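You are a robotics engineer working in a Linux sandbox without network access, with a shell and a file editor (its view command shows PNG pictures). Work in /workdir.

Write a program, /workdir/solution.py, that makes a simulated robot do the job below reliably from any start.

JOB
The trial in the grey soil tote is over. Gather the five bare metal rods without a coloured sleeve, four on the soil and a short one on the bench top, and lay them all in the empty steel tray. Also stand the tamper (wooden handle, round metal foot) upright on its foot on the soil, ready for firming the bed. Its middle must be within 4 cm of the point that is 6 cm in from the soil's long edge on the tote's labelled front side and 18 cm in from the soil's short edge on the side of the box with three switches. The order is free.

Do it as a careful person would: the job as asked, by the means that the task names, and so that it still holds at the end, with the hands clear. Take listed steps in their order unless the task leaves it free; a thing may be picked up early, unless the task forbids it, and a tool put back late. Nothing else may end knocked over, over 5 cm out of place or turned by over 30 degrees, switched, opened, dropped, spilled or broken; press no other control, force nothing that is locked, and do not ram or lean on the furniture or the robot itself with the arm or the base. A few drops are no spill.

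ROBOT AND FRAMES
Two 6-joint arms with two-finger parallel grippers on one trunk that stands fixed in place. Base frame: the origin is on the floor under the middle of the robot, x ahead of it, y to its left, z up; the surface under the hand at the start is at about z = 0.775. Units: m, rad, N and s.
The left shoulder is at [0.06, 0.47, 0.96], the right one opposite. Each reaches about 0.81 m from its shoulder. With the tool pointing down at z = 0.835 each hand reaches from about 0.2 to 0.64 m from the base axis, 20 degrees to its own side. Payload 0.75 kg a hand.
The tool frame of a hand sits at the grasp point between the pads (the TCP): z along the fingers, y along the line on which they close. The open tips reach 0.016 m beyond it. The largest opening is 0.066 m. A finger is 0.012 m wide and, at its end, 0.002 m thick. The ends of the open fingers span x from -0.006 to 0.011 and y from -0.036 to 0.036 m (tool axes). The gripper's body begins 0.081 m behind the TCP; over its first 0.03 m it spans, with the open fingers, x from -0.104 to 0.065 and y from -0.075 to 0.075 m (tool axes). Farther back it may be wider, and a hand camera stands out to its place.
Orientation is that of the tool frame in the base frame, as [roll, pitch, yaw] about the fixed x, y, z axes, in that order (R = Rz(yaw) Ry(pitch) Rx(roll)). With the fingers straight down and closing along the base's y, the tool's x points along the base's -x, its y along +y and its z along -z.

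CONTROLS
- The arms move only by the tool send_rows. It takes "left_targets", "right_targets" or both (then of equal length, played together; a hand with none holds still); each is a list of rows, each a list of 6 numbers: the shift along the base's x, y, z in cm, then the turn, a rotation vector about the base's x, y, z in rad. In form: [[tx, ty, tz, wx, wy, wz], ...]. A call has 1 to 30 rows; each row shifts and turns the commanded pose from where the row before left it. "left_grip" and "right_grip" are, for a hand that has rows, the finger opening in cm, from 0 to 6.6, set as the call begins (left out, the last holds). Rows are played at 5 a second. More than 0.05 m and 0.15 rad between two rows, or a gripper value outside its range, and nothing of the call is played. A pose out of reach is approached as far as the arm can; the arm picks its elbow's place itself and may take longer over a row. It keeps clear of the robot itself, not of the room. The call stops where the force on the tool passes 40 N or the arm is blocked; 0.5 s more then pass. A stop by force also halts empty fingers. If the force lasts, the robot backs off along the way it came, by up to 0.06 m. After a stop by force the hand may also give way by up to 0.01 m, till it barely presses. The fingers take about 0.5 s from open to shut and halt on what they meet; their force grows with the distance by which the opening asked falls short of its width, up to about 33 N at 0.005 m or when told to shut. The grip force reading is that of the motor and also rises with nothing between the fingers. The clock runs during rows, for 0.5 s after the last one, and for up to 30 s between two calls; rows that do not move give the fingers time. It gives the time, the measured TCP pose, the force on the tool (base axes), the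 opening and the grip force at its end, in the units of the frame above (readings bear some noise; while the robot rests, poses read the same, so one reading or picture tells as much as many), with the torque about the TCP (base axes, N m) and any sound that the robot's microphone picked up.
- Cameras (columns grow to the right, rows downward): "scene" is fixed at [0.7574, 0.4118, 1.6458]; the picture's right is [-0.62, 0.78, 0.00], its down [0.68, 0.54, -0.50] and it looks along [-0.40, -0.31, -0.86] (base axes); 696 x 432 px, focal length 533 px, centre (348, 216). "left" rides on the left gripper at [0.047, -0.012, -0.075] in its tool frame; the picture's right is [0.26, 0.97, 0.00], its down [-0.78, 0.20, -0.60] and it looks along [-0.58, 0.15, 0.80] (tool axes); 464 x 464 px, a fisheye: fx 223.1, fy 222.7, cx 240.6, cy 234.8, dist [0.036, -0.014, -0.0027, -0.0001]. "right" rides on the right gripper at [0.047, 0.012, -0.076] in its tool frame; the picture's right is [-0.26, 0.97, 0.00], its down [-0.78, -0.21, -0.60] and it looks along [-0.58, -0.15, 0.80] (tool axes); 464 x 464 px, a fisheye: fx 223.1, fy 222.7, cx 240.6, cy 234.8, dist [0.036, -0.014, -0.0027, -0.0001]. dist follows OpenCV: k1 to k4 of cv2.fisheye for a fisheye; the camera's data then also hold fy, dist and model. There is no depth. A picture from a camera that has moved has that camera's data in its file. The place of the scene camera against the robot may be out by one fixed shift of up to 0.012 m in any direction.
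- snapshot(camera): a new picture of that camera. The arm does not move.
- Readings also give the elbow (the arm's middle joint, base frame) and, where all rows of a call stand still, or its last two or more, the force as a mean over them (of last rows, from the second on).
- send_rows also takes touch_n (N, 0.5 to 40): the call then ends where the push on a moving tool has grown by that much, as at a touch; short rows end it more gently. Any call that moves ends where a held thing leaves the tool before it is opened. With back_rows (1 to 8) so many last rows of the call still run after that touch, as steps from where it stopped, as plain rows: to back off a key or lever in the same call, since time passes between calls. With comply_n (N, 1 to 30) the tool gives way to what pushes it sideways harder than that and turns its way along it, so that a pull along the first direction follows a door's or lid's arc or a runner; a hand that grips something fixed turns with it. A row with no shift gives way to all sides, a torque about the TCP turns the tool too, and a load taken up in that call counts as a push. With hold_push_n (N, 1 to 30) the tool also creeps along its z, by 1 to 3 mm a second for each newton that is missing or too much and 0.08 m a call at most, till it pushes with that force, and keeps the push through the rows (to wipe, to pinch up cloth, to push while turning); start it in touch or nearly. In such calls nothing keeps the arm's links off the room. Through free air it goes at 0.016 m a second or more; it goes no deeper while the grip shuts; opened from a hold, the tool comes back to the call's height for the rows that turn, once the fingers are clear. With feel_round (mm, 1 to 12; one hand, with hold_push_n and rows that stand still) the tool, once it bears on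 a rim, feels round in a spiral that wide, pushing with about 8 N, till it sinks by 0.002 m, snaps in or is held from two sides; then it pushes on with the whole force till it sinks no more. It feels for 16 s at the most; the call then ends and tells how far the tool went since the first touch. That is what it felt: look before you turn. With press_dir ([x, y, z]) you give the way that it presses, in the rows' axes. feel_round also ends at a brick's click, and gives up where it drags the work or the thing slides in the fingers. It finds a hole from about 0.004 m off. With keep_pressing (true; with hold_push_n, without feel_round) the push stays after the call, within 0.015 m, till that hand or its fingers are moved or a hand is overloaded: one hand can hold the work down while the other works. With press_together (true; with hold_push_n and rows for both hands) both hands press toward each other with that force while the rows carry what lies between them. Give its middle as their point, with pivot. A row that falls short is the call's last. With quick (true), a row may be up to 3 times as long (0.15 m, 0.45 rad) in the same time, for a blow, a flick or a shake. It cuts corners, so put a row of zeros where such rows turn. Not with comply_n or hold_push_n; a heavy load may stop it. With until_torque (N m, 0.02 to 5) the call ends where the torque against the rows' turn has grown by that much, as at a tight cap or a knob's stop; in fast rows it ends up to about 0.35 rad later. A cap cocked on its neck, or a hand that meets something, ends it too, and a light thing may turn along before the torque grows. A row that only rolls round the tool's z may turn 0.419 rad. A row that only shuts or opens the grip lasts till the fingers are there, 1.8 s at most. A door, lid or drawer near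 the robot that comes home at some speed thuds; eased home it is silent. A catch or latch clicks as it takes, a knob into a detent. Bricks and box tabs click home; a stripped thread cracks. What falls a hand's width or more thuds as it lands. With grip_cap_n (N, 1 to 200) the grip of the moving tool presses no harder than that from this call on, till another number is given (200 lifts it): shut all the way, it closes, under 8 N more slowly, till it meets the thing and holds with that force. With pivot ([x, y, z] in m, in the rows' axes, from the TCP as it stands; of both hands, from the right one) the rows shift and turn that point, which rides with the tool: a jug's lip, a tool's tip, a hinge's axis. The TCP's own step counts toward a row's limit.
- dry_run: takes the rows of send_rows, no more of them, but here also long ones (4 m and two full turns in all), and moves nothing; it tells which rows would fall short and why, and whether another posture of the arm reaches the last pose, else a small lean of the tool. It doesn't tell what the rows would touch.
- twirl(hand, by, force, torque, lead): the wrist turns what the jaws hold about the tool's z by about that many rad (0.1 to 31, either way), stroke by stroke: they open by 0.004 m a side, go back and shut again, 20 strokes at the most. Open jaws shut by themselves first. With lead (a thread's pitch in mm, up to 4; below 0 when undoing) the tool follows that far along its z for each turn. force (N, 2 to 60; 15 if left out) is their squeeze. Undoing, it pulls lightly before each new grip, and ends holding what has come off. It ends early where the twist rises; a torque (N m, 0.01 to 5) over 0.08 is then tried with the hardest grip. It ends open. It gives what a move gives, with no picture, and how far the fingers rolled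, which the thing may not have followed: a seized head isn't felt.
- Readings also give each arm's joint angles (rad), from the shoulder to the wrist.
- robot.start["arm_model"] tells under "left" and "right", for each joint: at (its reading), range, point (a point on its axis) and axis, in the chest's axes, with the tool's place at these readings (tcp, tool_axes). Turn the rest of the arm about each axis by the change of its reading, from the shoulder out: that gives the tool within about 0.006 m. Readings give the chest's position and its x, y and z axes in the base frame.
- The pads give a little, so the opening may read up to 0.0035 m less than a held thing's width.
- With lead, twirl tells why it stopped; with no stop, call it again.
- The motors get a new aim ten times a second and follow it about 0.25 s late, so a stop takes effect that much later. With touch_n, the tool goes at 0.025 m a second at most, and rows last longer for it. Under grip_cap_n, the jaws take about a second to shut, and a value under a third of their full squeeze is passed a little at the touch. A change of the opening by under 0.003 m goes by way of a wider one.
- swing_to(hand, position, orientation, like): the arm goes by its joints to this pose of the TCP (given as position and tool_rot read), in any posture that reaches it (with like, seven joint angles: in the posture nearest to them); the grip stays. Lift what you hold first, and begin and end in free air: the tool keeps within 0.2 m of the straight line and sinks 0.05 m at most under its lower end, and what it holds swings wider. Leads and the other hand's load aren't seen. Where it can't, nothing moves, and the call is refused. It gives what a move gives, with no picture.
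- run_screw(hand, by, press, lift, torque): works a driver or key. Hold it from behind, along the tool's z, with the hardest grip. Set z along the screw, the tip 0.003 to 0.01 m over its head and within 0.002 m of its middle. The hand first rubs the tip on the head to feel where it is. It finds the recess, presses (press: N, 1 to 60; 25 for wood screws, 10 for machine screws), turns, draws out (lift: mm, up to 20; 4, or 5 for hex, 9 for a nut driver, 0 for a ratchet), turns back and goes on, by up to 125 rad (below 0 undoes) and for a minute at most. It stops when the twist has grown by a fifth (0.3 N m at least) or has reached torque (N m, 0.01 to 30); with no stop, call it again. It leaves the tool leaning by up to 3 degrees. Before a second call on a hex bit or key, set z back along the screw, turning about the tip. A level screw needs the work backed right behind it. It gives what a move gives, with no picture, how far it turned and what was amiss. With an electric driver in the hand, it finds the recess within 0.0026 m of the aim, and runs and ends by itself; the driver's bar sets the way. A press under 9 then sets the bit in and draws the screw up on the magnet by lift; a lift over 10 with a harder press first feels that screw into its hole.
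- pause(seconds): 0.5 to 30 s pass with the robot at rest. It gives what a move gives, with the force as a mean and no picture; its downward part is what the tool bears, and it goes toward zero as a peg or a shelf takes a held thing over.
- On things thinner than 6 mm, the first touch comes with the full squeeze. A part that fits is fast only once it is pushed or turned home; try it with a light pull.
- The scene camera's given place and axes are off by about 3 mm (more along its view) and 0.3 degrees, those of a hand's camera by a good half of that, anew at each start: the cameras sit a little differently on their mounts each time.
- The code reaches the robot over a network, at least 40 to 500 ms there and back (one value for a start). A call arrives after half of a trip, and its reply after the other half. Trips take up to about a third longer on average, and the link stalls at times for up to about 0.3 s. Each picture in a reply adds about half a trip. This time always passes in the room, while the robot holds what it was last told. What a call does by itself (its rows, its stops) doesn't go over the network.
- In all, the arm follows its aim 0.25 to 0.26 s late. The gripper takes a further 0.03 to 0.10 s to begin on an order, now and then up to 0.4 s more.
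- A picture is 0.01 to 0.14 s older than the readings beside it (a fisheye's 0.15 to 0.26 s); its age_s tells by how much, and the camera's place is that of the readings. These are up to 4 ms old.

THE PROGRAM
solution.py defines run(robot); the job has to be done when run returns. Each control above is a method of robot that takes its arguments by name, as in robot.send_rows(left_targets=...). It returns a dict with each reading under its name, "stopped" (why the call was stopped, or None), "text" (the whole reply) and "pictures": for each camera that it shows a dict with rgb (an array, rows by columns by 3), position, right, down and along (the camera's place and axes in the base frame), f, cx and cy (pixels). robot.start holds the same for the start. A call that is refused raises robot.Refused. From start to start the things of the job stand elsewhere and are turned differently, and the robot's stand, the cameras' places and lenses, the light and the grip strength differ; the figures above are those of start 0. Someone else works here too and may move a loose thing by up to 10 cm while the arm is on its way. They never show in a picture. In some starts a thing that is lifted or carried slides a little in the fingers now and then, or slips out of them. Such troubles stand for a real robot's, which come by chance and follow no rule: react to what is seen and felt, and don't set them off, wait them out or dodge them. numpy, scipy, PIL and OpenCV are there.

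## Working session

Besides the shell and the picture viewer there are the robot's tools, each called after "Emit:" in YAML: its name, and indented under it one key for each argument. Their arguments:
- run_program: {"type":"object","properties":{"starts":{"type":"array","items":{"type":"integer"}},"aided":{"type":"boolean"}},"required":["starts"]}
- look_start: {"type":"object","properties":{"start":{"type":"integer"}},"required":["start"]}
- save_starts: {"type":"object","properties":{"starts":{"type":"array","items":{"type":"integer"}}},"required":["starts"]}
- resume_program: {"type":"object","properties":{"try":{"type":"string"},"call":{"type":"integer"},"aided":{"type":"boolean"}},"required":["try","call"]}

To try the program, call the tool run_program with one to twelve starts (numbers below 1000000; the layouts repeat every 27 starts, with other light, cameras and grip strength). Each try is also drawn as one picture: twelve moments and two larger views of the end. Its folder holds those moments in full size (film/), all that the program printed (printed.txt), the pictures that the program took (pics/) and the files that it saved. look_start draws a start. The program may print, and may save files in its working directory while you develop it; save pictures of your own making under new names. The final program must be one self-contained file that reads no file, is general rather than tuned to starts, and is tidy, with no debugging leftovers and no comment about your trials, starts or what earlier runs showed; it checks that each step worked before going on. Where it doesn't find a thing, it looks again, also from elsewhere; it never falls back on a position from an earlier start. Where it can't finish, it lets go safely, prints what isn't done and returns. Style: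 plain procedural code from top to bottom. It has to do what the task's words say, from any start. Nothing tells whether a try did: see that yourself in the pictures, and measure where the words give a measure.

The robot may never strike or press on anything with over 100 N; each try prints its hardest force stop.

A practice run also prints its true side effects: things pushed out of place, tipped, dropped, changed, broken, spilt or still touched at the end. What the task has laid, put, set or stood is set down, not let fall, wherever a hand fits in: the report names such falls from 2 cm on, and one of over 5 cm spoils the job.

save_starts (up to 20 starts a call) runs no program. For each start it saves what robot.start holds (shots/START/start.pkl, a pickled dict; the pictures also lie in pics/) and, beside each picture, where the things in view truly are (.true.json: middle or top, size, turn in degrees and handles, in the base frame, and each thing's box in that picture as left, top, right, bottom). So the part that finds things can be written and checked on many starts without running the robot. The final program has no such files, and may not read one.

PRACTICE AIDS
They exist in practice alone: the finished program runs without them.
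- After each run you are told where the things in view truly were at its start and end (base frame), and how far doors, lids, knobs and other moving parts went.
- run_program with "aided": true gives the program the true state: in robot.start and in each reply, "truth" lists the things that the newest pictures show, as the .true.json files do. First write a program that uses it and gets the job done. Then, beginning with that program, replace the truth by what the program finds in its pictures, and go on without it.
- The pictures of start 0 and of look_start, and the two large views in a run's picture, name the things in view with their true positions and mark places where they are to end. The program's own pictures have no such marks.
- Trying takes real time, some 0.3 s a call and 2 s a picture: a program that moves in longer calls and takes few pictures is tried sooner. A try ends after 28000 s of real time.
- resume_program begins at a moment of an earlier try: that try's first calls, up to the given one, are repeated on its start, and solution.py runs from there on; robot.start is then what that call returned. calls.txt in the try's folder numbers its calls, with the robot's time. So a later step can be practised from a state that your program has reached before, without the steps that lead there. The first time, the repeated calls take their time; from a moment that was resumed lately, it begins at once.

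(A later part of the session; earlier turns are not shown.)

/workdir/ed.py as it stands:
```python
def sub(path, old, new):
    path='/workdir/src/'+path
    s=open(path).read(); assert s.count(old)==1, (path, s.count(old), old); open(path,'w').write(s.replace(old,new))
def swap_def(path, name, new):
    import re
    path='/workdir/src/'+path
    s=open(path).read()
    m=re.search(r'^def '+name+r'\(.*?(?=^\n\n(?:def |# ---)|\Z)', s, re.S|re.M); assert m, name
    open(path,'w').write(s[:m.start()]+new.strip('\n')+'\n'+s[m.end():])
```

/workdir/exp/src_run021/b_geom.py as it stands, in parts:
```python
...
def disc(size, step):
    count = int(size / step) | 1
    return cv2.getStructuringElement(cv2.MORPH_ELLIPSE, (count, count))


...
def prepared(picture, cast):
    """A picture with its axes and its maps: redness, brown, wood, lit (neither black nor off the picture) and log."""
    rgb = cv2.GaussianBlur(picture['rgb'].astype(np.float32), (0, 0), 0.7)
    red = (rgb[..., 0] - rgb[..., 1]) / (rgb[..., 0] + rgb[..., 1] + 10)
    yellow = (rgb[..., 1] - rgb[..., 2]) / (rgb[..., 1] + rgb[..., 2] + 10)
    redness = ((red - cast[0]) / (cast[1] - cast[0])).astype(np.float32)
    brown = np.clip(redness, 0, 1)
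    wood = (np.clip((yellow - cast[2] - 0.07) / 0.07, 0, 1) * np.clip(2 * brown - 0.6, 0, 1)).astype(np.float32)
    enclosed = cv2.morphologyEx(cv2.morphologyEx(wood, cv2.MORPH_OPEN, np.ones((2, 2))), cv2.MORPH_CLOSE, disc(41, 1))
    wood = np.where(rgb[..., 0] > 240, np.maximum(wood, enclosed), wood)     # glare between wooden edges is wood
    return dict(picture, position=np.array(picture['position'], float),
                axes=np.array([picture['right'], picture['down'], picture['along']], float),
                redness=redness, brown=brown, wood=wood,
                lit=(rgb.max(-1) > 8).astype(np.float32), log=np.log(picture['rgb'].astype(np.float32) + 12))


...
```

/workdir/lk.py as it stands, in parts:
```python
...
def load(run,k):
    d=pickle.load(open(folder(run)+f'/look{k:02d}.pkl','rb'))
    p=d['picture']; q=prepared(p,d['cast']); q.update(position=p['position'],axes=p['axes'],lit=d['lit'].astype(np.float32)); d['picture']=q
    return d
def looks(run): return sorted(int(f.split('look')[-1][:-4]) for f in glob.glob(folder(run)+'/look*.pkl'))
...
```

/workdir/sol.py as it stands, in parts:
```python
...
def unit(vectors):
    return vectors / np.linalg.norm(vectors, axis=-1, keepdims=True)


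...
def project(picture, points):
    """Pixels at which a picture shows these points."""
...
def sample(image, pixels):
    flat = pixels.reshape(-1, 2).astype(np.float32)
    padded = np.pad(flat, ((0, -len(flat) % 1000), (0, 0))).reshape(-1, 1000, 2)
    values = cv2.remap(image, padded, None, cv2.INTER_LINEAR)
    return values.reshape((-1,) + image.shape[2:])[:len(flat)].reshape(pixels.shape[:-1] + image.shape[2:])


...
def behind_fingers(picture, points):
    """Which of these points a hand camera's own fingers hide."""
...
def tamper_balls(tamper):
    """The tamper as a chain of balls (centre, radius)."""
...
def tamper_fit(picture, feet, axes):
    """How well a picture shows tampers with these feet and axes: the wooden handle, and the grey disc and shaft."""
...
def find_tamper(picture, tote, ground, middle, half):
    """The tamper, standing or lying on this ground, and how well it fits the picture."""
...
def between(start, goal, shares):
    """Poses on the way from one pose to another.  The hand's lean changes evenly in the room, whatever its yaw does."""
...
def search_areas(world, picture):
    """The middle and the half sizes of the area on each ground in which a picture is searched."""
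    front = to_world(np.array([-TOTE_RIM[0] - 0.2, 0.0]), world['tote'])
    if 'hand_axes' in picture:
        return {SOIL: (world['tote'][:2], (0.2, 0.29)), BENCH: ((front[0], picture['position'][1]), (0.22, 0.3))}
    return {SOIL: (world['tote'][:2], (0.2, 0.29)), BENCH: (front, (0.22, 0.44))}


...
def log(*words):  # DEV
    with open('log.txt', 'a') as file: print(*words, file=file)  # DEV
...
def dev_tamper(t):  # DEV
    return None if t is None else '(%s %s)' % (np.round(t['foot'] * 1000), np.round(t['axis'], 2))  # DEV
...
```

```bash
cd /workdir && cat src/h_job.py
```

```text
# ---------------------------------------------------------------- looking round

def merged(old, new):
    """A rod by its newer sighting, with the ends that this one doesn't show taken from the older."""
    place, ends_seen = new['place'].copy(), list(new['ends_seen'])
    if not all(ends_seen) and np.cos(place[2] - old['place'][2]) < 0 and old['length'] > new['length']:
        place[2] += np.pi
        ends_seen.reverse()
    was = to_local(old['place'], place)[0] + np.array([-0.5, 0.5]) * old['length']
    ends = np.array([-0.5, 0.5]) * new['length']
    ends = np.where(ends_seen, ends, [min(ends[0], was[0]), max(ends[1], was[1])])
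    place[:2] += ends.mean() * heading(place[2])
    return dict(new, place=place, length=ends[1] - ends[0], ends_seen=ends_seen,
                strength=max(old['strength'], new['strength']))


def mismatch(one, other):
    """How far apart two sightings of a rod are: under 1 if it may just have rolled a little."""
    turn = wrap(one['place'][2] - other['place'][2], np.pi)
    return np.linalg.norm(np.r_[to_local(one['place'], other['place']), turn] / [0.07, 0.03, 0.35])


def same_rod(one, other):
    return (min(rod_distance(one['place'], other), rod_distance(other['place'], one)) < 0.012
            and abs(wrap(one['place'][2] - other['place'][2], np.pi)) < 0.25)


def sure(rod):
    """Whether a sighting is long and clear enough to be nothing but a rod."""
    return rod['length'] > 0.075 and rod['strength'] > 0.68


def rods_missing(world):
    return ROD_COUNT - sum(rod['seen'] for rod in world['laid']) - sum(sure(rod) for rod in world['loose'])


def see_tray(world, picture):
    """Bring the place of the tray and of what lies in it up to date.  Tells whether the picture shows the tray."""
    old = world['tray']
    tray, quality = find_tray(picture, world['tote'], old) if old is not NOWHERE else (old, 0)
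    if quality < 0.4:
        tray, quality = max((tray, quality), find_tray(picture, world['tote']), key=lambda found: found[1])
    log('   tray', np.round(tray, 3), round(quality, 2))  # DEV
    tray[2] = old[2] + wrap(tray[2] - old[2], np.pi)
    moved = np.linalg.norm(tray[:2] - old[:2]) > 0.025 or abs(tray[2] - old[2]) > 0.15
    if quality < (0.36 if moved and old is not NOWHERE else 0.3):
        return False
    if moved or picture['located']:
        world['tray'] = tray
        for rod in world['laid'] + [rod for rod in world['loose'] if rod['ground'] == TRAY_FLOOR]:
            rod['place'] = np.r_[to_world(to_local(rod['place'], old), tray), rod['place'][2] + tray[2] - old[2]]
    return True


def see_laid_rods(world, picture):
    """Follow the laid rods to where they have rolled.  Gives the other rods in the tray, which nobody set down there."""
    found, laid = find_laid_rods(picture, world), world['laid']
    misses = np.array([[mismatch(old, new) for new in found] for old in laid]).reshape(len(laid), len(found))
    pairs = {i: j for i, j in zip(*linear_sum_assignment(np.minimum(misses, 1))) if misses[i, j] < 1}
    others = [j for j, rod in enumerate(found) if j not in pairs.values() and rod['strength'] > 0.62]
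    if len(others) <= len(laid) - len(pairs):
        pairs.update(zip([i for i in range(len(laid)) if i not in pairs], others))
    for i, j in pairs.items():
        laid[i].update(seen=True, place=found[j]['place'] if picture['located'] else laid[i]['place'])
    log('   in tray', [dev_rod(rod) for rod in found], [rod['seen'] for rod in laid])  # DEV
    return [found[j] for j in others if j not in pairs.values()]


def add_loose(world, rod, located):
    log('   rod', dev_rod(rod))  # DEV
    known = [other for other in world['loose'] if same_rod(rod, other) or not located and mismatch(rod, other) < 1]
    if not known:
        world['loose'].append(rod)
    elif located:
        known[0].update(merged(known[0], rod))


def search_areas(world, picture):
    """The middle and the half sizes of the area on each ground in which a picture is searched."""
    front = to_world(np.array([-TOTE_RIM[0] - 0.2, 0.0]), world['tote'])
    if 'hand_axes' in picture:
        return {SOIL: (world['tote'][:2], (0.2, 0.29)), BENCH: ((front[0], picture['position'][1]), (0.22, 0.3))}
    return {SOIL: (world['tote'][:2], (0.2, 0.29)), BENCH: (front, (0.22, 0.44))}


def see_tamper(world, picture, areas):
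    """Bring the tamper's place up to date.  Tells whether the picture shows it in one of these areas."""
    tamper = max((find_tamper(picture, world['tote'], ground, *area) for ground, area in areas.items()),
                 key=lambda found: found['quality'])
    log('   tamper', dev_tamper(tamper), tamper['ground'], round(float(tamper['quality']), 2))  # DEV
    if tamper['quality'] > 0.44:
        world['tamper'] = tamper
    return tamper['quality'] > 0.44


def take_in(world, picture):
    """Add what a picture shows of the things that are still sought."""
    areas = search_areas(world, picture)
    if 'tray' in world['sought'] and see_tray(world, picture):
        world['sought'].remove('tray')
    if 'tamper' in world['sought'] and see_tamper(world, picture, areas):
        world['sought'].remove('tamper')
    for ground, area in areas.items():
        for rod in find_rods(picture, world, ground, *area, 0.0015):
            if rod['strength'] > 0.45 and (all(rod['ends_seen']) or abs(to_local(rod['place'], world['tote'])[1]) < 0.4):
                add_loose(world, rod, picture['located'])
    if 'tray' not in world['sought'] and np.linalg.norm(picture['position'][:2] - world['tray'][:2]) < (0.2 if 'hand_axes' in picture else 9):
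        for rod in see_laid_rods(world, picture):
            if rods_missing(world) > 0:
                add_loose(world, rod, picture['located'])


def park(robot, arm, world):
    if np.linalg.norm(arm['pose'][:3] - PARKED[arm['side']][:3]) > 0.05:
        travel(robot, arm, world, PARKED[arm['side']], WIDE_OPEN)


def free_hand(robot, arms, world, side):
    """The arm of this side, with the other one out of its way."""
    park(robot, arms['right' if side == 'left' else 'left'], world)
    return arms[side]


def look_at(robot, arm, world, spot, z=1.05, yaws=np.linspace(-1.5, 1.5, 13)):
    travel(robot, arm, world, view_pose(arm, spot, z, yaws), None if arm['load'] else WIDE_OPEN)
    return hand_picture(robot, arm, world)


def scene_picture(robot):
    raw = robot.snapshot(camera='scene')['pictures']['scene']
    return dict(prepared(raw, colour_cast(raw)), located=True)


def survey(robot, arms, world):
    """With the hands out of the way, find everything anew.  What the scene camera misses, the hands' cameras seek."""
    for arm in arms.values():
        park(robot, arm, world)
    world.update(scene=scene_picture(robot), loose=[], sought={'tray', 'tamper'})
    for rod in world['laid']:
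        rod['seen'] = False
    take_in(world, world['scene'])
    lookouts = [(side, to_world(np.array(spot), world['tote'])) for side, spot in LOOKOUTS]
    for side, spot in [('left', world['tray'])] * (world['tray'] is not NOWHERE) + lookouts:
        if world['sought'] or rods_missing(world) > 0:
            take_in(world, look_at(robot, free_hand(robot, arms, world, side), world, spot))
    hidden = [rod for rod in world['laid'] if not rod['seen']][:max(rods_missing(world), 0)]
    world['laid'] = [rod for rod in world['laid'] if rod['seen']] + hidden


# ---------------------------------------------------------------- picking up and setting down

def pad_place(pose):
    return pose[:2] + (tool_axes(pose) @ PAD)[:2]


def close_on(robot, arm, grasp, hover, narrowest, widest):
    """From above a pose, go down and grip.  Unless the fingers meet something that wide, they let go and rise again."""
    gripped = False
    if settle(robot, arm, drawn_back(grasp, hover), 0.002, 0.007) and sink(robot, arm, drawn_back(grasp, -0.003)) < 0.013:
        opening = arm['gap']
        log('   down', np.round(1000 * (arm['pose'] - grasp), 1))  # DEV
        gripped = set_fingers(robot, arm, 0) and narrowest < arm['gap'] < widest
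        if not gripped:
            set_fingers(robot, arm, opening)
    if not gripped:
        glide(robot, arm, [drawn_back(arm['pose'], 0.06)], 0.015)
    return gripped


def take_load(arm, balls):
    axes = tool_axes(arm['pose'])
    arm['load'] = [((centre - arm['pose'][:3]) @ axes, radius) for centre, radius in balls]


def let_go(robot, arm, opening):
    """Take the pressure off, open the fingers by this much and draw them away."""
    arm['load'] = []
    play(robot, arm, [[0, 0, 0.3, 0, 0, 0]])
    play(robot, arm, [[0, 0, 0.1, 0, 0, 0]] * 3, arm['gap'] + opening)
    glide(robot, arm, [drawn_back(arm['pose'], 0.07)], 0.018)


def set_down(robot, arm, pose, opening, slack):
    """From above a pose, lower the load till it rests there and let go.  Tells whether that was done."""
    if settle(robot, arm, above(pose, 0.03), 0.004, 0.008) and touch_down(robot, arm, pose[2]):
        log('   down', np.round(1000 * (arm['pose'] - pose), 1))  # DEV
        if arm['pose'][2] < pose[2] + slack:
            let_go(robot, arm, opening)
            return True
    if arm['load']:
        glide(robot, arm, [above(arm['pose'], 0.05)], 0.015)
    return False


def put_back(robot, arm, world, grasp):
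    """Set a load that can't be delivered down where it was taken from, or else right where the hand is."""
    if arm['load'] and travel(robot, arm, world, above(grasp, 0.06), may_lean=0.5):
        set_down(robot, arm, grasp, 0.03, 0.05)
    if arm['load']:
        touch_down(robot, arm, BENCH)
        let_go(robot, arm, 0.03)


def whole(rod):
    """The rod, with an end that was hidden put where a rod of the usual length would have it."""
    extra = max(ROD_LENGTH - rod['length'], 0) * (not all(rod['ends_seen']))
    shift = extra / 2 * (int(rod['ends_seen'][0]) - int(rod['ends_seen'][1]))
    return dict(rod, place=rod['place'] + np.r_[shift * heading(rod['place'][2]), 0], length=rod['length'] + extra)


def opening_for(world, rod):
    """The fingers' opening for a rod: wider where its neighbours leave room."""
    room = spacing(rod_lines(rod['place'][None, :2], rod['place'][2:], 0.06), neighbours(world, rod))[0]
    return float(np.clip(2 * room - 0.06, ROD_OPENING, ROD_OPENING + 0.007))


def see_rod_again(robot, arm, world, rod, grasp):
    """Go near a rod and look at it.  Gives where it is now, or None."""
    if rod['ground'] == TRAY_FLOOR:
        picture = look_at(robot, arm, world, world['tray'], 1.0)
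        if not see_tray(world, picture):
            return None
        found = [new for new in see_laid_rods(world, picture) if picture['located'] and mismatch(new, rod) < 1] + [rod]
    elif travel(robot, arm, world, raised(arm, drawn_back(grasp, 0.095), grasp[2] + 0.095, 1.0), WIDE_OPEN):
        picture = hand_picture(robot, arm, world)
        found = find_rods(picture, world, rod['ground'], rod['place'][:2], (0.13, 0.13), 0.001)
        found = [new for new in found if (sure(new) or mismatch(new, rod) < 1)
                 and not any(mismatch(new, other) < mismatch(new, rod) for other in neighbours(world, rod))]
        found.sort(key=lambda new: mismatch(new, rod))
    else:
        return None
    log('   again', [dev_rod(r) for r in found])  # DEV
    return (merged(rod, found[0]) if mismatch(found[0], rod) < 1 else found[0]) if found else None


def pick_rod(robot, arm, world, rod, grasp):
    """Grip a rod and lift it.  Gives how it lies in the hand, or None."""
    for _ in range(3):
        seen = see_rod_again(robot, arm, world, rod, grasp)
        if seen is None:
            return None
        rod.update(seen)
        opening, before = opening_for(world, rod), grasp
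        grasp, cost = plan_rod_grasp(arm, world, whole(rod), opening, before)
        log('   grasp', np.round(grasp, 3), round(cost, 2), dev_rod(rod))  # DEV
        if cost >= FORBIDDEN:
            return None
        if np.linalg.norm(grasp[:2] - before[:2]) < 0.025 and abs(grasp[3] - before[3]) < 0.3:
            break
    else:
        return None
    if rod['ground'] == TRAY_FLOOR and not travel(robot, arm, world, above(grasp, 0.08)):
        return None
    widest = 0.028 if misses_near(world, arm['side'], rod['place']) or rod['ground'] == TRAY_FLOOR else 0.02
    if not (settle(robot, arm, drawn_back(grasp, 0.05), 0.006, 0.012, opening)
            and close_on(robot, arm, grasp, 0.026, 0.01, widest)):
        return None
    world['loose'] = [other for other in world['loose'] if other is not rod]
    rod, pose = whole(rod), arm['pose']
    shift = (pad_place(pose) - rod['place'][:2]) @ heading(pose[3])
    line = rod_lines((pad_place(pose) - shift * heading(pose[3]))[None], pose[3:4], rod['length'] - 0.02)[0]
    take_load(arm, [(np.r_[spot, rod['ground'] + ROD_AXIS], 0.013) for spot in line])
    near_wall = rod['ground'] == SOIL and outside(line, world['tote'], TOTE_MOUTH).max() > -0.035
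    glide(robot, arm, [pose + np.r_[near_wall * 0.008 * unit(world['tote'][:2] - pose[:2]), 0.055, 0, 0, 0]], 0.015)
    return dict(length=max(rod['length'], 0.11), shift=shift, pitch=pose[5], grasp=pose)


def move_rod(robot, arm, world, rod, grasp):
    """Carry a rod into the tray.  Tells whether it was then seen there."""
    held = pick_rod(robot, arm, world, rod, grasp)
    if held is None:
        return False
    for attempt in range(3):
        if not arm['load']:
            return False
        lay, cost = plan_lay(arm, world, held)
        if outside(lay, world['tray'], TRAY_RIM) < 0:
            picture = look_at(robot, arm, world, world['tray'], 1.0 + 0.03 * attempt, lay[3:4])
            if arm['slipped'] or not see_tray(world, picture):
                continue
            lay, cost = plan_lay(arm, world, held)
        log('   lay', np.round(lay, 3), round(cost, 2))  # DEV
        if (cost < FORBIDDEN and travel(robot, arm, world, above(lay, 0.075))
                and set_down(robot, arm, lay, 0.014, 0.014 + 0.012 * attempt)):
            if outside(lay, world['tray'], TRAY_RIM) > 0:
                return False
            middle = pad_place(lay) - held['shift'] * heading(lay[3])
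            world['laid'].append(dict(place=np.r_[middle, lay[3]], length=held['length'], seen=False))
            picture = look_at(robot, arm, world, world['tray'], 1.02)
            if see_tray(world, picture):
                see_laid_rods(world, picture)
            return world['laid'][-1]['seen']
    put_back(robot, arm, world, held['grasp'])
    return False


def tamper_in_place(world):
    """Whether the tamper was set down on the soil, not dropped there, and is seen standing at its goal."""
    return (world['stood'] and 'tamper' not in world['sought'] and not world['tamper']['lying']
            and np.linalg.norm(world['tamper']['foot'] - tamper_goal(world)) < 0.025)


def handle_place(tamper):
    return tamper['foot'] + HANDLE_GRIP * tamper['axis']


def pick_tamper(robot, arm, world, grasp):
    """Grip the tamper and lift it.  Gives how it hangs in the hand, or None."""
    for _ in range(4):
        before = world['tamper']
        standoff = drawn_back(grasp, 0.09 if before['lying'] else 0.05) - np.r_[0.055 * tool_axes(grasp)[:, 2], 0, 0, 0]
        if not travel(robot, arm, world, standoff, WIDE_OPEN):
            return None
        area = {before['ground']: (handle_place(before)[:2], (0.12, 0.12))}
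        if not see_tamper(world, hand_picture(robot, arm, world), area):
            return None
        tamper = world['tamper']
        shift = handle_place(tamper) - handle_place(before)
        if np.linalg.norm(shift) < 0.015 and tamper['axis'] @ before['axis'] > 0.98:
            break
        grasp, cost = plan_tamper_grasp(arm, world)
        log('   grasp', np.round(grasp, 3), round(cost, 2))  # DEV
        if cost >= FORBIDDEN:
            return None
    else:
        return None
    if tamper['lying']:
        set_fingers(robot, arm, HANDLE_OPENING)
    by_foot = abs(tamper['axis'] @ tool_axes(grasp)[:, 1]) > 0.7
    shift = tamper['foot'] - before['foot'] if by_foot else shift
    if not close_on(robot, arm, grasp + np.r_[shift, 0, 0, 0], 0.036, *((0.007, 0.018) if by_foot else (0.02, 0.036))):
        return None
    take_load(arm, tamper_balls(tamper))
    world.update(tamper=None, stood=False)
    pose, axes = arm['pose'], tool_axes(arm['pose'])
    settle(robot, arm, above(pose, 0.04), 0.02, 0.02)
    return dict(foot=(tamper['foot'] - pose[:3]) @ axes * [1, 0, 1], axis=tamper['axis'] @ axes, by_foot=by_foot, grasp=pose)


def move_tamper(robot, arm, world, grasp):
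    """Stand the tamper on the soil.  Tells whether it was then seen standing at its goal."""
    held = pick_tamper(robot, arm, world, grasp)
    if held is None:
        return False
    for _ in range(3):
        if not arm['load']:
            return False
        rest, cost = plan_tamper_rest(arm, world, held)
        log('   stand', np.round(rest, 3), round(cost, 2), np.round(held['foot'], 3), np.round(held['axis'], 2))  # DEV
        if cost >= FORBIDDEN or not travel(robot, arm, world, above(rest, 0.07), may_lean=0.5):
            continue
        hand_picture(robot, arm, world)
        if set_down(robot, arm, rest, 0.04, 0.04):
            foot, axis = rest[:3] + tool_axes(rest) @ held['foot'], tool_axes(rest) @ held['axis']
            ground = float(ground_under(foot, world))
            world.update(tamper=dict(foot=foot, axis=axis, ground=ground, lying=held['by_foot']), stood=ground == SOIL)
            area = {ground: (handle_place(world['tamper'])[:2], (0.12, 0.12))}
            return see_tamper(world, hand_picture(robot, arm, world), area) and tamper_in_place(world)
    put_back(robot, arm, world, held['grasp'])
    return False


# ---------------------------------------------------------------- the job

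def spot_of(thing):
    return thing['foot'] if 'foot' in thing else thing['place']


def best_hand(arms, world, thing):
    """How to take up a rod or the tamper: cost, side, thing and grasp.  None if neither hand can."""
    ways = []
    for side, detour in (('left', 0), ('right', DETOUR)):
        misses = len(misses_near(world, side, spot_of(thing)))
        if misses < MOST_MISSES and all(way['cost'] > detour for way in ways):
            if thing is world['tamper']:
                grasp, cost = plan_tamper_grasp(arms[side], world)
            else:
                grasp, cost = plan_rod_grasp(arms[side], world, whole(thing), opening_for(world, thing))
                cost += detour
            if cost < FORBIDDEN:
                ways.append(dict(cost=cost + 2 * misses, side=side, thing=thing, grasp=grasp))
    return min(ways, key=lambda way: way['cost'], default=None)


def next_carry(arms, world):
    """What to carry next: first the rods on the soil, which cover the tamper's goal, then whatever has room round it."""
    rods = [rod for rod in world['loose'] if sure(rod) or rods_missing(world) > 0]
    rods.sort(key=lambda rod: (not sure(rod), -rod['strength']))
    room = (ROD_COUNT - len(world['laid'])) * ('tray' not in world['sought'])
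    ways = [way for way in [best_hand(arms, world, rod) for rod in rods if room] if way][:room]
    ways.sort(key=lambda way: way['cost'])
    urgent = [way for way in ways if way['thing']['ground'] != BENCH and sure(way['thing'])]
    if urgent:
        return min(urgent, key=lambda way: way['cost'] - 10 * way['thing']['place'][1])
    if 'tamper' not in world['sought'] and not tamper_in_place(world) and not (ways and ways[0]['cost'] < 1):
        ways.insert(0, best_hand(arms, world, world['tamper']))
    return next(filter(None, ways), None)


def carry(robot, arms, world, way):
    """Carry one thing.  Tells whether it was then seen in its place."""
    arm, thing = free_hand(robot, arms, world, way['side']), way['thing']
    spot, laid = spot_of(thing), len(world['laid'])
    log('STEP', way['side'], 'tamper' if thing is world['tamper'] else dev_rod(thing), np.round(way['grasp'], 3), round(way['cost'], 2))  # DEV
    if thing is world['tamper']:
        worked = move_tamper(robot, arm, world, way['grasp'])
    else:
        worked = move_rod(robot, arm, world, thing, way['grasp'])
    if not worked and not arm['slipped'] and len(world['laid']) == laid:
        world['misses'].append((way['side'], spot, way['grasp']))
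    arm['slipped'] = False
    return worked


def wake(robot, side):
    """An arm's state, with the arm brought out of the scene camera's view of the bench."""
    arm = dict(side=side, offset=np.zeros(3), slack=np.zeros(3), located=False, load=[], slipped=False,
               cast=colour_cast(robot.start['pictures'][side]))
    take_readings(arm, robot.start)
    glide(robot, arm, [PARKED[side]], 0.04, WIDE_OPEN)
    return arm


def report(world):
    undone = []
    laid = sum(rod['seen'] for rod in world['laid'])
    if laid < ROD_COUNT:
        undone.append(f'{ROD_COUNT - laid} of the rods not seen laid in the tray')
    if not tamper_in_place(world):
        undone.append('the tamper not stood at its place on the soil')
    print('Not done: ' + '; '.join(undone) + '.' if undone else 'Done: the rods lie in the tray and the tamper stands on the soil.')


def see_room(robot, arm):
    """A record of the room, begun with the tote and the bench's edge.  None if no camera shows the tote."""
    for camera in ('scene', arm['side'], 'scene'):
        if camera == 'scene':
            picture = scene_picture(robot)
        else:
            glide(robot, arm, [OVERVIEW])
            robot.pause(seconds=PICTURE_AGE)
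            picture = prepared(robot.snapshot(camera=camera)['pictures'][camera], arm['cast'])
            glide(robot, arm, [PARKED[camera]])
        tote, quality = find_tote(picture)
        log('   tote', np.round(tote, 3), round(quality, 2))  # DEV
        if quality > 0.24:
            return dict(tote=tote, edge=find_bench_edge(picture, tote), tray=NOWHERE, tamper=None, stood=False,
                        loose=[], laid=[], misses=[])
    return None


def run(robot):
    dev_start(robot)  # DEV
    arms = {side: wake(robot, side) for side in ('right', 'left')}
    world = see_room(robot, arms['left'])
    if world is None:
        print('Not done: the tote was not found, so neither the rods nor the tamper were moved.')
        return
    dev_resume(robot, world)  # DEV
    survey(robot, arms, world)
    surveyed = True
    for _ in range(MOST_STEPS):
        way = next_carry(arms, world)
        if way is None and surveyed:
            break
        surveyed = way is None or not carry(robot, arms, world, way)
        if surveyed:
            log('SURVEY')  # DEV
            survey(robot, arms, world)
    for arm in arms.values():
        park(robot, arm, world)
    report(world)
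```

```bash
cd /workdir && cat lk.py t_tq.py t_ts.py t_tv.py ed.py summ.sh build.sh; ls runs | tr '\n' ' '
```

```text
import pickle,glob,cv2,numpy as np,time,json
exec(open('/workdir/sol.py').read())
np.set_printoptions(suppress=True,linewidth=200,precision=3)
def folder(run): return '/workdir/runs/'+(run if isinstance(run,str) else glob.glob(f'/workdir/runs/{run:03d}_*')[0].split('/')[-1])
def load(run,k):
    d=pickle.load(open(folder(run)+f'/look{k:02d}.pkl','rb'))
    p=d['picture']; q=prepared(p,d['cast']); q.update(position=p['position'],axes=p['axes'],lit=d['lit'].astype(np.float32)); d['picture']=q
    return d
def looks(run): return sorted(int(f.split('look')[-1][:-4]) for f in glob.glob(folder(run)+'/look*.pkl'))
def scene_files(run): return sorted(glob.glob(folder(run)+'/pics/*_scene.png'))
def scene_pic(run,n=1,cast=None):
    f=scene_files(run)[n]
    j=json.load(open(f[:-3]+'json')); j['rgb']=cv2.imread(f)[...,::-1].copy()
    return prepared(j,cast or colour_cast(j))
from lk import *
import sys
for run in sys.argv[1:]:
    out=[]
    for k in looks(run):
        d=load(run,k)
        if d['load'] or d['truth']['soil tamper'][4]<45: continue
        w=d['world']; p=d['picture']; T=d['truth']['soil tamper']
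        f=[find_tamper(p,w['tote'],g,*a) for g,a in search_areas(w,p).items()]
        b=max(f,key=lambda t:t['quality']); err=np.linalg.norm(((b['foot']+0.0675*b['axis'])*1000-T[:3])[:2])
        out.append('%d:%.2f%s'%(k,b['quality'],'(e%.0f)'%err if err<50 else 'x'))
    print(run,' '.join(out))
from lk import *
import sys
for run in sys.argv[1:]:
    ks=looks(run); d=load(run,ks[-1]); w=d['world']; out=[]
    for n in sorted(set([2,len(scene_files(run))-1])):
        p=scene_pic(run,n); T=(load(run,ks[0]) if n==2 else d)['truth']['soil tamper']
        f=[find_tamper(p,w['tote'],g,*a) for g,a in search_areas(w,p).items()]
        b=max(f,key=lambda t:t['quality']); err=np.linalg.norm(((b['foot']+0.0675*b['axis'])*1000-T[:3])[:2])
        out.append('S%.2f/%.2f(e%.0f)%s'%(b['quality'],min(t['quality'] for t in f),err,'L' if b['lying'] else ''))
    for k in ks[-5:]:
        d=load(run,k)
        if d['load']: continue
        w=d['world']; p=d['picture']; T=d['truth']['soil tamper']
        f=[find_tamper(p,w['tote'],g,*a) for g,a in search_areas(w,p).items()]
        b=max(f,key=lambda t:t['quality']); err=np.linalg.norm(((b['foot']+0.0675*b['axis'])*1000-T[:3])[:2])
        out.append('%d:%.2f%s%s'%(k,b['quality'],'(e%.0f)'%err if err<50 else 'x','L' if b['lying'] else ''))
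    print(run,' '.join(out))
from lk import *
import sys
ims=[]
for a in sys.argv[1:]:
    run,k=a.split(':'); k=int(k)
    d=load(run,k); p=d['picture']; w=d['world']
    t=max([find_tamper(p,w['tote'],g,*a) for g,a in search_areas(w,p).items()],key=lambda t:t['quality']); print(a,dev_tamper(t),t['quality'],d['truth']['soil tamper'])
    im=p['rgb'][...,::-1].copy()
    for c,r in tamper_balls(t): cv2.circle(im,tuple(int(v) for v in project(p,c)),1,(0,0,255),-1)
    ims.append(im)
ims+=[0*ims[0]]*(-len(ims)%4)
cv2.imwrite('v/a.png',np.vstack([np.hstack(ims[i:i+4]) for i in range(0,len(ims),4)]))
def sub(path, old, new):
    path='/workdir/src/'+path
    s=open(path).read(); assert s.count(old)==1, (path, s.count(old), old); open(path,'w').write(s.replace(old,new))
def swap_def(path, name, new):
    import re
    path='/workdir/src/'+path
    s=open(path).read()
    m=re.search(r'^def '+name+r'\(.*?(?=^\n\n(?:def |# ---)|\Z)', s, re.S|re.M); assert m, name
    open(path,'w').write(s[:m.start()]+new.strip('\n')+'\n'+s[m.end():])
#!/bin/bash
for d in runs/$1_start*; do echo "== $d: $(grep -c STEP $d/log.txt) steps, $(grep -c SURVEY $d/log.txt) surveys, $(grep -c STOP $d/log.txt) stops, notloc $(grep -c 'NOT LOC' $d/log.txt), again0 $(grep -c 'again \[\]' $d/log.txt), $(grep '   tote' $d/log.txt) $(grep -hv Done: $d/printed.txt | tr '\n' ' ' | cut -c1-200)"; grep -n "STOP\|heard\|DROP" $d/log.txt | cut -c1-150; done
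#!/bin/bash
cd /workdir && cat src/[a-z]_*.py > ${1:-sol.py}
003_start0 004_start2 005_start2 006_start2 007_start0 008_start0 008_start2 009_start2 010_start1 010_start4 010_start5 011_start10 011_start11 011_start12 011_start13 011_start14 011_start15 011_start16 011_start3 011_start6 011_start7 011_start8 011_start9 012_start16 013_start16 014_start16 015_start16 016_start16 017_start16 018_start14 019_start10 019_start13 019_start14 019_start16 019_start17 019_start18 019_start19 019_start20 019_start21 019_start4 019_start6 019_start8 020_start20 020_start22 020_start23 020_start24 020_start25 020_start26 020_start27 020_start28 020_start29 020_start30 020_start31 020_start32 021_start32 021_start33 021_start34 021_start35 021_start36 021_start37 021_start38 021_start39 022_start32 023_start33 024_start36 025_start37 
```

```bash
cd /workdir && ./build.sh && cat > t_w.py <<'EOF'
from lk import *
import sys
ims=[]
for a in sys.argv[1:]:
    run,k=a.split(':'); k=int(k)
    d=load(run,k); p=d['picture']; w=d['world']
    t=max([find_tamper(p,w['tote'],g,*a) for g,a in search_areas(w,p).items()],key=lambda t:t['quality']); print(a,dev_tamper(t),round(float(t['quality']),2),d['truth']['soil tamper'],np.round(d['cast'],3))
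    c=project(p,t['foot']+0.09*t['axis']).astype(int)
    h=project(p,t['foot']+np.array([0.09])[:,None]*t['axis']+np.linspace(-0.025,0.025,17)[:,None]*unit(np.cross(t['axis'],t['foot']+0.09*t['axis']-p['position'])))
    print(sample(p['rgb'],h).T)
    x0=int(np.clip(c[0]-80,0,304));y0=int(np.clip(c[1]-80,0,304))
    im=p['rgb'][y0:y0+160,x0:x0+160,::-1]; wd=np.dstack([p['wood'][y0:y0+160,x0:x0+160]*255]*3).astype(np.uint8)
    ims.append(cv2.resize(np.vstack([im,wd]),None,fx=2,fy=2,interpolation=cv2.INTER_NEAREST))
cv2.imwrite('v/a.png',np.hstack(ims))
EOF
python t_w.py 022_start32:4 022_start32:5 022_start32:6 022_start32:7
```

```text
022_start32:4 ([315.  91. 812.] [-0.15 -0.98 -0.16]) 0.32 [294. -56. 800. -12.  99.] [0.013 0.088 0.111]
[[156 173 176 177 169 155 146 148 153 149 156 162 158 156 155 152 149]
 [129 144 148 149 141 128 118 121 125 120 129 133 129 127 127 125 122]
 [108 123 127 128 120 109 100 101 105 101 109 113 109 108 108 105 102]]
022_start32:5 ([300. -28. 775.] [0. 0. 1.]) 0.42 [294. -56. 800. -12.  99.] [0.013 0.088 0.111]
[[136 129 130 125 114 179 202 228 242 249 246 245 201 164 173 183 185]
 [107 101 102  98  89 135 150 186 211 230 226 221 164 133 141 150 152]
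 [ 87  82  84  80  70  83  94 128 144 168 152 141 104 114 122 131 131]]
022_start32:6 ([ 283. -134.  812.] [ 0.17  0.97 -0.16]) 0.42 [294. -56. 800. -12.  99.] [0.013 0.088 0.111]
[[206 202 196 192 117  71 182 222 235 237 239 247 244 243 244 226 221]
 [177 172 164 160  92  47 141 180 201 211 222 248 248 243 242 210 198]
 [153 148 142 139  74  33  85 107 128 144 169 238 246 223 207 174 173]]
022_start32:7 ([ 273. -134.  812.] [ 0.22  0.96 -0.16]) 0.88 [294. -56. 800. -12.  99.] [0.018 0.106 0.074]
[[101  96  92  88 102 140 147 157 147 150 146 133 121 100  61  57  61]
 [ 77  71  68  65  74 100 114 130 113 116 114  99  87  70  41  39  42]
 [ 61  57  54  52  50  58  78  98  73  73  72  52  42  35  26  30  33]]
```

View /workdir/v/a.png

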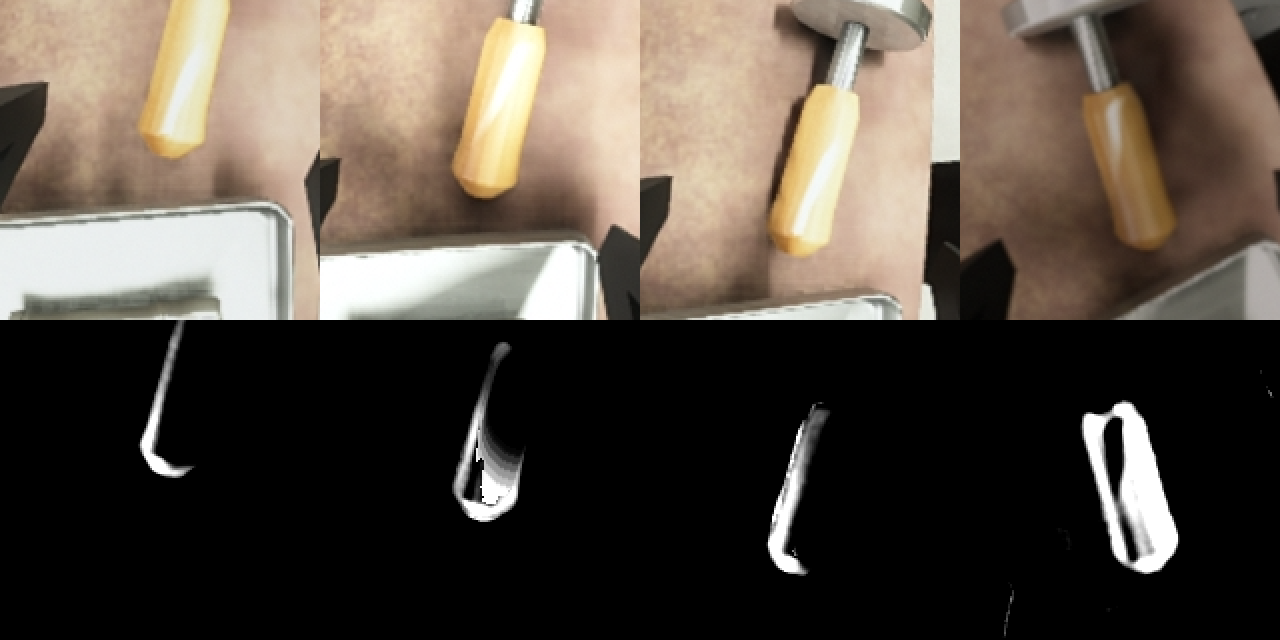

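```bash
cd /workdir && cat > t_wall.py <<'EOF'
from lk import *
import sys,os
from multiprocessing import Pool
cv2.setNumThreads(1)
def one(a):
    run,k=a
    d=load(run,k)
    if len(d['load'])>12 or 'soil tamper' not in d['truth']: return None
    w=d['world']; p=d['picture']; T=d['truth']['soil tamper']; c=T[:3]/1000
    px=project(p,c); dist=np.linalg.norm(c-p['position'])
    inview=dist<0.4 and np.linalg.norm(px-[p['cx'],p['cy']])<190 and not behind_fingers(p,c[None])[0]
    if not inview and k%5: return None
    f=[find_tamper(p,w['tote'],g,*a) for g,a in search_areas(w,p).items()]
    b=max(f,key=lambda t:t['quality']); err=np.linalg.norm(((b['foot']+0.0675*b['axis'])-c)[:2])
    return run,k,inview,round(dist,2),round(float(b['quality']),2),round(err*1000),bool(b['lying']),T[4]>45
jobs=[(r,k) for r in sorted(os.listdir('runs')) if int(r[:3]) in eval(sys.argv[2]) for k in looks(r)]
with Pool(2) as P: R=[r for r in P.map(one,jobs,8) if r]
pickle.dump(R,open(sys.argv[1],'wb'))
good=np.array([r[4] for r in R if r[5]<30]); bad=np.array([r[4] for r in R if r[5]>=30])
print(len(good),np.percentile(good,[2,5,10,25,50]),len(bad),np.percentile(bad,[50,90,98,100]))
print('low',[(r[0],r[1],r[3],r[4],r[5]) for r in R if r[2] and r[4]<0.5])
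print('false',[(r[0],r[1],r[2],r[4],r[5]) for r in R if r[5]>=30 and r[4]>0.36])
EOF
time python t_wall.py exp/w0.pkl "[20,21,22,23,24,25]"
```

```text
94 [0.344 0.42  0.553 0.7   0.81 ] 81 [0.28  0.61  0.856 0.89 ]
low [('022_start32', 4, np.float64(0.22), 0.32, 82), ('022_start32', 5, np.float64(0.22), 0.42, 29), ('022_start32', 6, np.float64(0.23), 0.42, 13), ('025_start37', 11, np.float64(0.34), 0.31, 24), ('025_start37', 16, np.float64(0.34), 0.35, 32), ('025_start37', 22, np.float64(0.34), 0.38, 31)]
false [('020_start20', 10, np.False_, 0.38, 563), ('020_start22', 5, np.False_, 0.44, 346), ('020_start24', 15, np.False_, 0.44, 462), ('020_start25', 5, np.False_, 0.42, 616), ('020_start25', 10, np.False_, 0.46, 600), ('020_start25', 15, np.False_, 0.38, 462), ('020_start26', 5, np.False_, 0.39, 561), ('020_start27', 5, np.False_, 0.37, 495), ('020_start27', 15, np.False_, 0.39, 497), ('020_start32', 5, np.False_, 0.37, 617), ('021_start33', 35, np.False_, 0.61, 59), ('021_start33', 60, np.False_, 0.61, 57), ('021_start33', 75, np.False_, 0.61, 58), ('021_start37', 13, True, 0.7, 32), ('021_start37', 15, True, 0.72, 30), ('021_start37', 19, True, 0.88, 41), ('021_start37', 24, True, 0.89, 36), ('021_start37', 25, np.False_, 0.8, 34), ('021_start39', 20, np.False_, 0.68, 83), ('021_start39', 25, True, 0.76, 48), ('025_start37', 6, True, 0.84, 30), ('025_start37', 22, True, 0.38, 31)]
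real	0m44.511s
user	1m14.146s
sys	0m1.314s
```

```bash
cd /workdir && python - <<'EOF'
from ed import *
sub('b_geom.py',"""    yellow = (rgb[..., 1] - rgb[..., 2]) / (rgb[..., 1] + rgb[..., 2] + 10)
    redness = ((red - cast[0]) / (cast[1] - cast[0])).astype(np.float32)
    brown = np.clip(redness, 0, 1)
    wood = (np.clip((yellow - cast[2] - 0.07) / 0.07, 0, 1) * np.clip(2 * brown - 0.6, 0, 1)).astype(np.float32)
""","""    yellow = (rgb[..., 1] - rgb[..., 2]) / np.minimum(rgb[..., 1] + rgb[..., 2] + 10, 240)     # bright tones are paler
    redness = ((red - cast[0]) / (cast[1] - cast[0])).astype(np.float32)
    brown = np.clip(redness, 0, 1)
    warm = np.maximum(2 * brown - 0.6, (rgb[..., 0] - 225) / 15 * (rgb[..., 0] > rgb[..., 1] + 10))
    wood = (np.clip((yellow - cast[2] - 0.07) / 0.07, 0, 1) * np.clip(warm, 0, 1)).astype(np.float32)
""")
EOF
./build.sh; python t_w.py 022_start32:4 022_start32:5 022_start32:6 022_start32:7 >/dev/null; time python t_wall.py exp/w1.pkl "[20,21,22,23,24,25]"
```

```text
98 [0.369 0.495 0.611 0.722 0.815] 77 [0.28  0.638 0.864 0.89 ]
low [('022_start32', 4, np.float64(0.22), 0.47, 13)]
false [('020_start22', 5, np.False_, 0.44, 346), ('020_start24', 15, np.False_, 0.44, 462), ('020_start25', 5, np.False_, 0.42, 616), ('020_start25', 10, np.False_, 0.42, 603), ('020_start25', 15, np.False_, 0.38, 462), ('020_start26', 5, np.False_, 0.39, 561), ('020_start27', 5, np.False_, 0.39, 496), ('020_start27', 10, np.False_, 0.37, 498), ('020_start32', 5, np.False_, 0.37, 617), ('021_start33', 35, np.False_, 0.61, 59), ('021_start33', 60, np.False_, 0.61, 57), ('021_start33', 75, np.False_, 0.61, 58), ('021_start37', 13, True, 0.7, 32), ('021_start37', 15, True, 0.71, 30), ('021_start37', 19, True, 0.89, 41), ('021_start37', 24, True, 0.89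, 36), ('021_start37', 25, np.False_, 0.8, 33), ('021_start39', 20, np.False_, 0.68, 83), ('021_start39', 25, True, 0.76, 48), ('025_start37', 6, True, 0.84, 30)]
real	0m40.527s
user	1m17.676s
sys	0m0.325s
```

View /workdir/v/a.png

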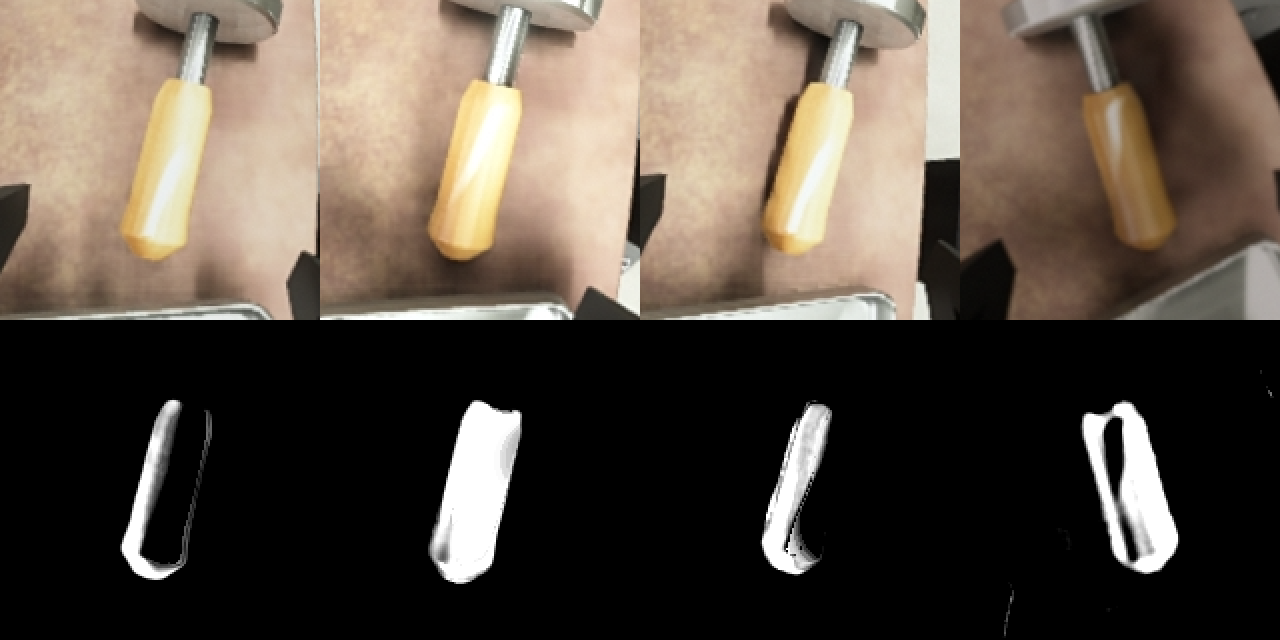

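```bash
cd /workdir && python - <<'EOF'
from ed import *
swap_def('b_geom.py','prepared','''
def wood_map(rgb, brown, ground_yellow):
    """Where a picture shows wood: brown but yellower than the ground, pale yellow if bright, and the glare in between."""
    r, g, b = np.moveaxis(rgb, -1, 0)
    yellow = (g - b) / np.minimum(g + b + 10, 240)
    wood = np.maximum(np.clip((yellow - ground_yellow - 0.07) / 0.07, 0, 1) * np.clip(2 * brown - 0.6, 0, 1),
                      np.clip((r - 225) / 12, 0, 1) * np.clip((2 * g - b - r - 10) / 12, 0, 1) * (r > g - 2))
    enclosed = cv2.morphologyEx(cv2.morphologyEx(wood, cv2.MORPH_OPEN, np.ones((2, 2))), cv2.MORPH_CLOSE, disc(41, 1))
    return np.where(r > 238, np.maximum(wood, enclosed), wood).astype(np.float32)


def prepared(picture, cast):
    """A picture with its axes and its maps: redness, brown, wood, lit (neither black nor off the picture) and log."""
    rgb = cv2.GaussianBlur(picture['rgb'].astype(np.float32), (0, 0), 0.7)
    red = (rgb[..., 0] - rgb[..., 1]) / (rgb[..., 0] + rgb[..., 1] + 10)
    redness = ((red - cast[0]) / (cast[1] - cast[0])).astype(np.float32)
    brown = np.clip(redness, 0, 1)
    return dict(picture, position=np.array(picture['position'], float),
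                axes=np.array([picture['right'], picture['down'], picture['along']], float),
                redness=redness, brown=brown, wood=wood_map(rgb, brown, cast[2]),
                lit=(rgb.max(-1) > 8).astype(np.float32), log=np.log(picture['rgb'].astype(np.float32) + 12))
''')
EOF
./build.sh; python t_w.py 022_start32:4 022_start32:5 022_start32:6 022_start32:7 >/dev/null; time python t_wall.py exp/w1.pkl "[19,20,21,22,23,24,25]"
```

```text
132 [0.42  0.527 0.631 0.74  0.82 ] 113 [0.29 0.61 0.83 0.89]
low [('025_start37', 22, np.float64(0.34), 0.45, 26)]
false [('019_start10', 10, np.False_, 0.5, 440), ('019_start13', 4, True, 0.66, 58), ('019_start16', 10, np.False_, 0.42, 618), ('019_start17', 5, np.False_, 0.58, 415), ('019_start17', 10, np.False_, 0.44, 92), ('019_start18', 5, np.False_, 0.5, 528), ('019_start19', 15, np.False_, 0.76, 47), ('019_start21', 5, np.False_, 0.46, 573), ('019_start21', 15, np.False_, 0.38, 535), ('020_start20', 10, np.False_, 0.39, 537), ('020_start22', 5, np.False_, 0.44, 346), ('020_start22', 10, np.False_, 0.43, 456), ('020_start24', 15, np.False_, 0.44, 462), ('020_start25', 5, np.False_, 0.42, 616), ('020_start25', 10, np.False_, 0.42, 603), ('020_start25', 15, np.False_, 0.38, 462), ('020_start26', 5, np.False_, 0.39, 561), ('020_start27', 5, np.False_, 0.54, 169), ('020_start27', 10, np.False_, 0.49, 587), ('020_start27', 15, np.False_, 0.54, 209), ('020_start32', 5, np.False_, 0.38, 523), ('021_start33', 35, np.False_, 0.61, 59), ('021_start33', 60, np.False_, 0.61, 57), ('021_start33', 75, np.False_, 0.61, 58), ('021_start37', 13, True, 0.7, 32), ('021_start37', 15, True, 0.71, 30), ('021_start37', 19, True, 0.89, 41), ('021_start37', 24, True, 0.89, 36), ('021_start37', 25, np.False_, 0.8, 33), ('021_start39', 20, np.False_,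 0.68, 83), ('021_start39', 25, True, 0.76, 48), ('025_start37', 6, True, 0.84, 30), ('025_start37', 20, np.False_, 0.53, 31)]
real	0m55.548s
user	1m46.082s
sys	0m0.873s
```

View /workdir/v/a.png

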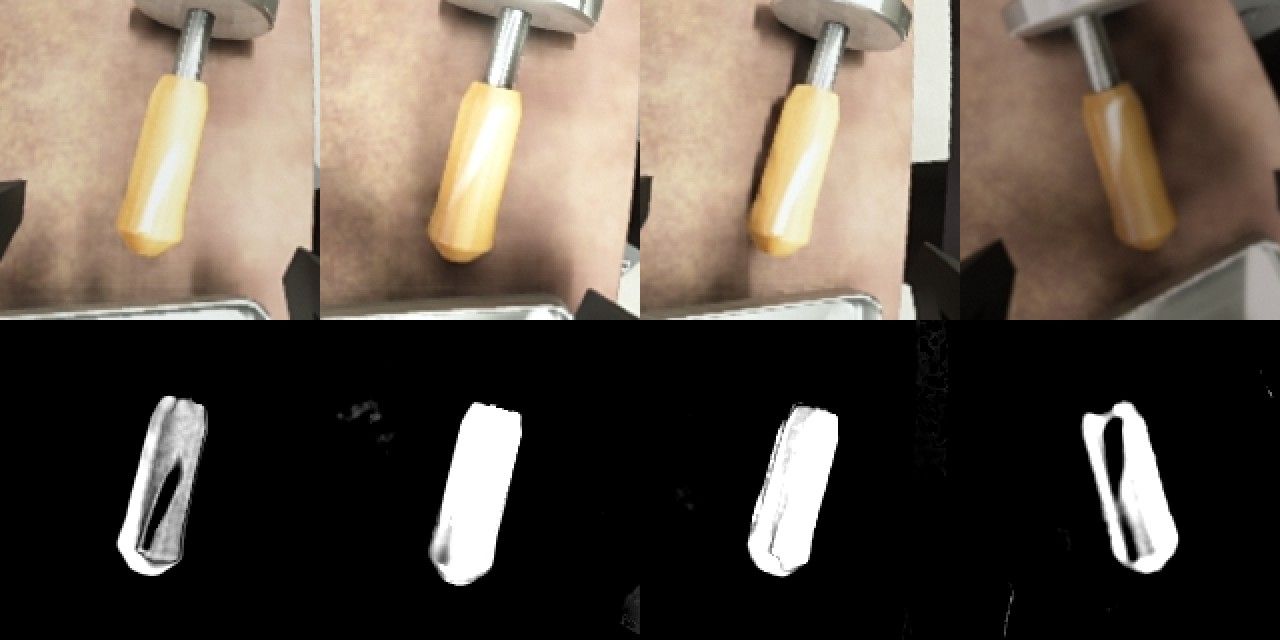

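```bash
cd /workdir && cat > t_tv2.py <<'EOF'
from lk import *
import sys
ims=[];ws=[]
for a in sys.argv[1:]:
    run,k=a.split(':'); k=int(k)
    d=load(run,k); p=d['picture']; w=d['world']
    t=max([find_tamper(p,w['tote'],g,*a) for g,a in search_areas(w,p).items()],key=lambda t:t['quality']); print(a,dev_tamper(t),round(float(t['quality']),2),d['truth']['soil tamper'],np.round(d['cast'],3),tamper_fit(p,t['foot'][None],t['axis'][None]),len(d['load']))
    im=p['rgb'][...,::-1].copy()
    for c,r in tamper_balls(t): cv2.circle(im,tuple(int(v) for v in project(p,c)),1,(0,0,255),-1)
    ims.append(np.vstack([im,np.dstack([p['wood']*255]*3).astype(np.uint8)]))
cv2.imwrite('v/a.png',np.hstack(ims))
EOF
python t_tv2.py 019_start17:5 019_start10:10 020_start27:5 020_start27:15
```

```text
019_start17:5 ([732. 125. 848.] [0. 0. 1.]) 0.58 [378. -91. 842.  20.   0.] [0.02  0.119 0.092] (array([0.524], dtype=float32), array([0.06], dtype=float32)) 9
019_start10:10 ([681. 110. 885.] [ 0.85 -0.49 -0.16]) 0.5 [ 374. -170.  842.  180.    0.] [0.013 0.096 0.107] (array([0.358], dtype=float32), array([0.143], dtype=float32)) 0
020_start27:5 ([291.  -9. 812.] [-0.39  0.91 -0.16]) 0.54 [ 266. -117.  842.  109.    0.] [-0.015  0.078  0.073] (array([0.393], dtype=float32), array([0.152], dtype=float32)) 9
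020_start27:15 ([228. 155. 812.] [ 0.31 -0.94 -0.16]) 0.54 [ 266. -117.  842.  109.    0.] [-0.015  0.078  0.073] (array([0.377], dtype=float32), array([0.16], dtype=float32)) 0
```

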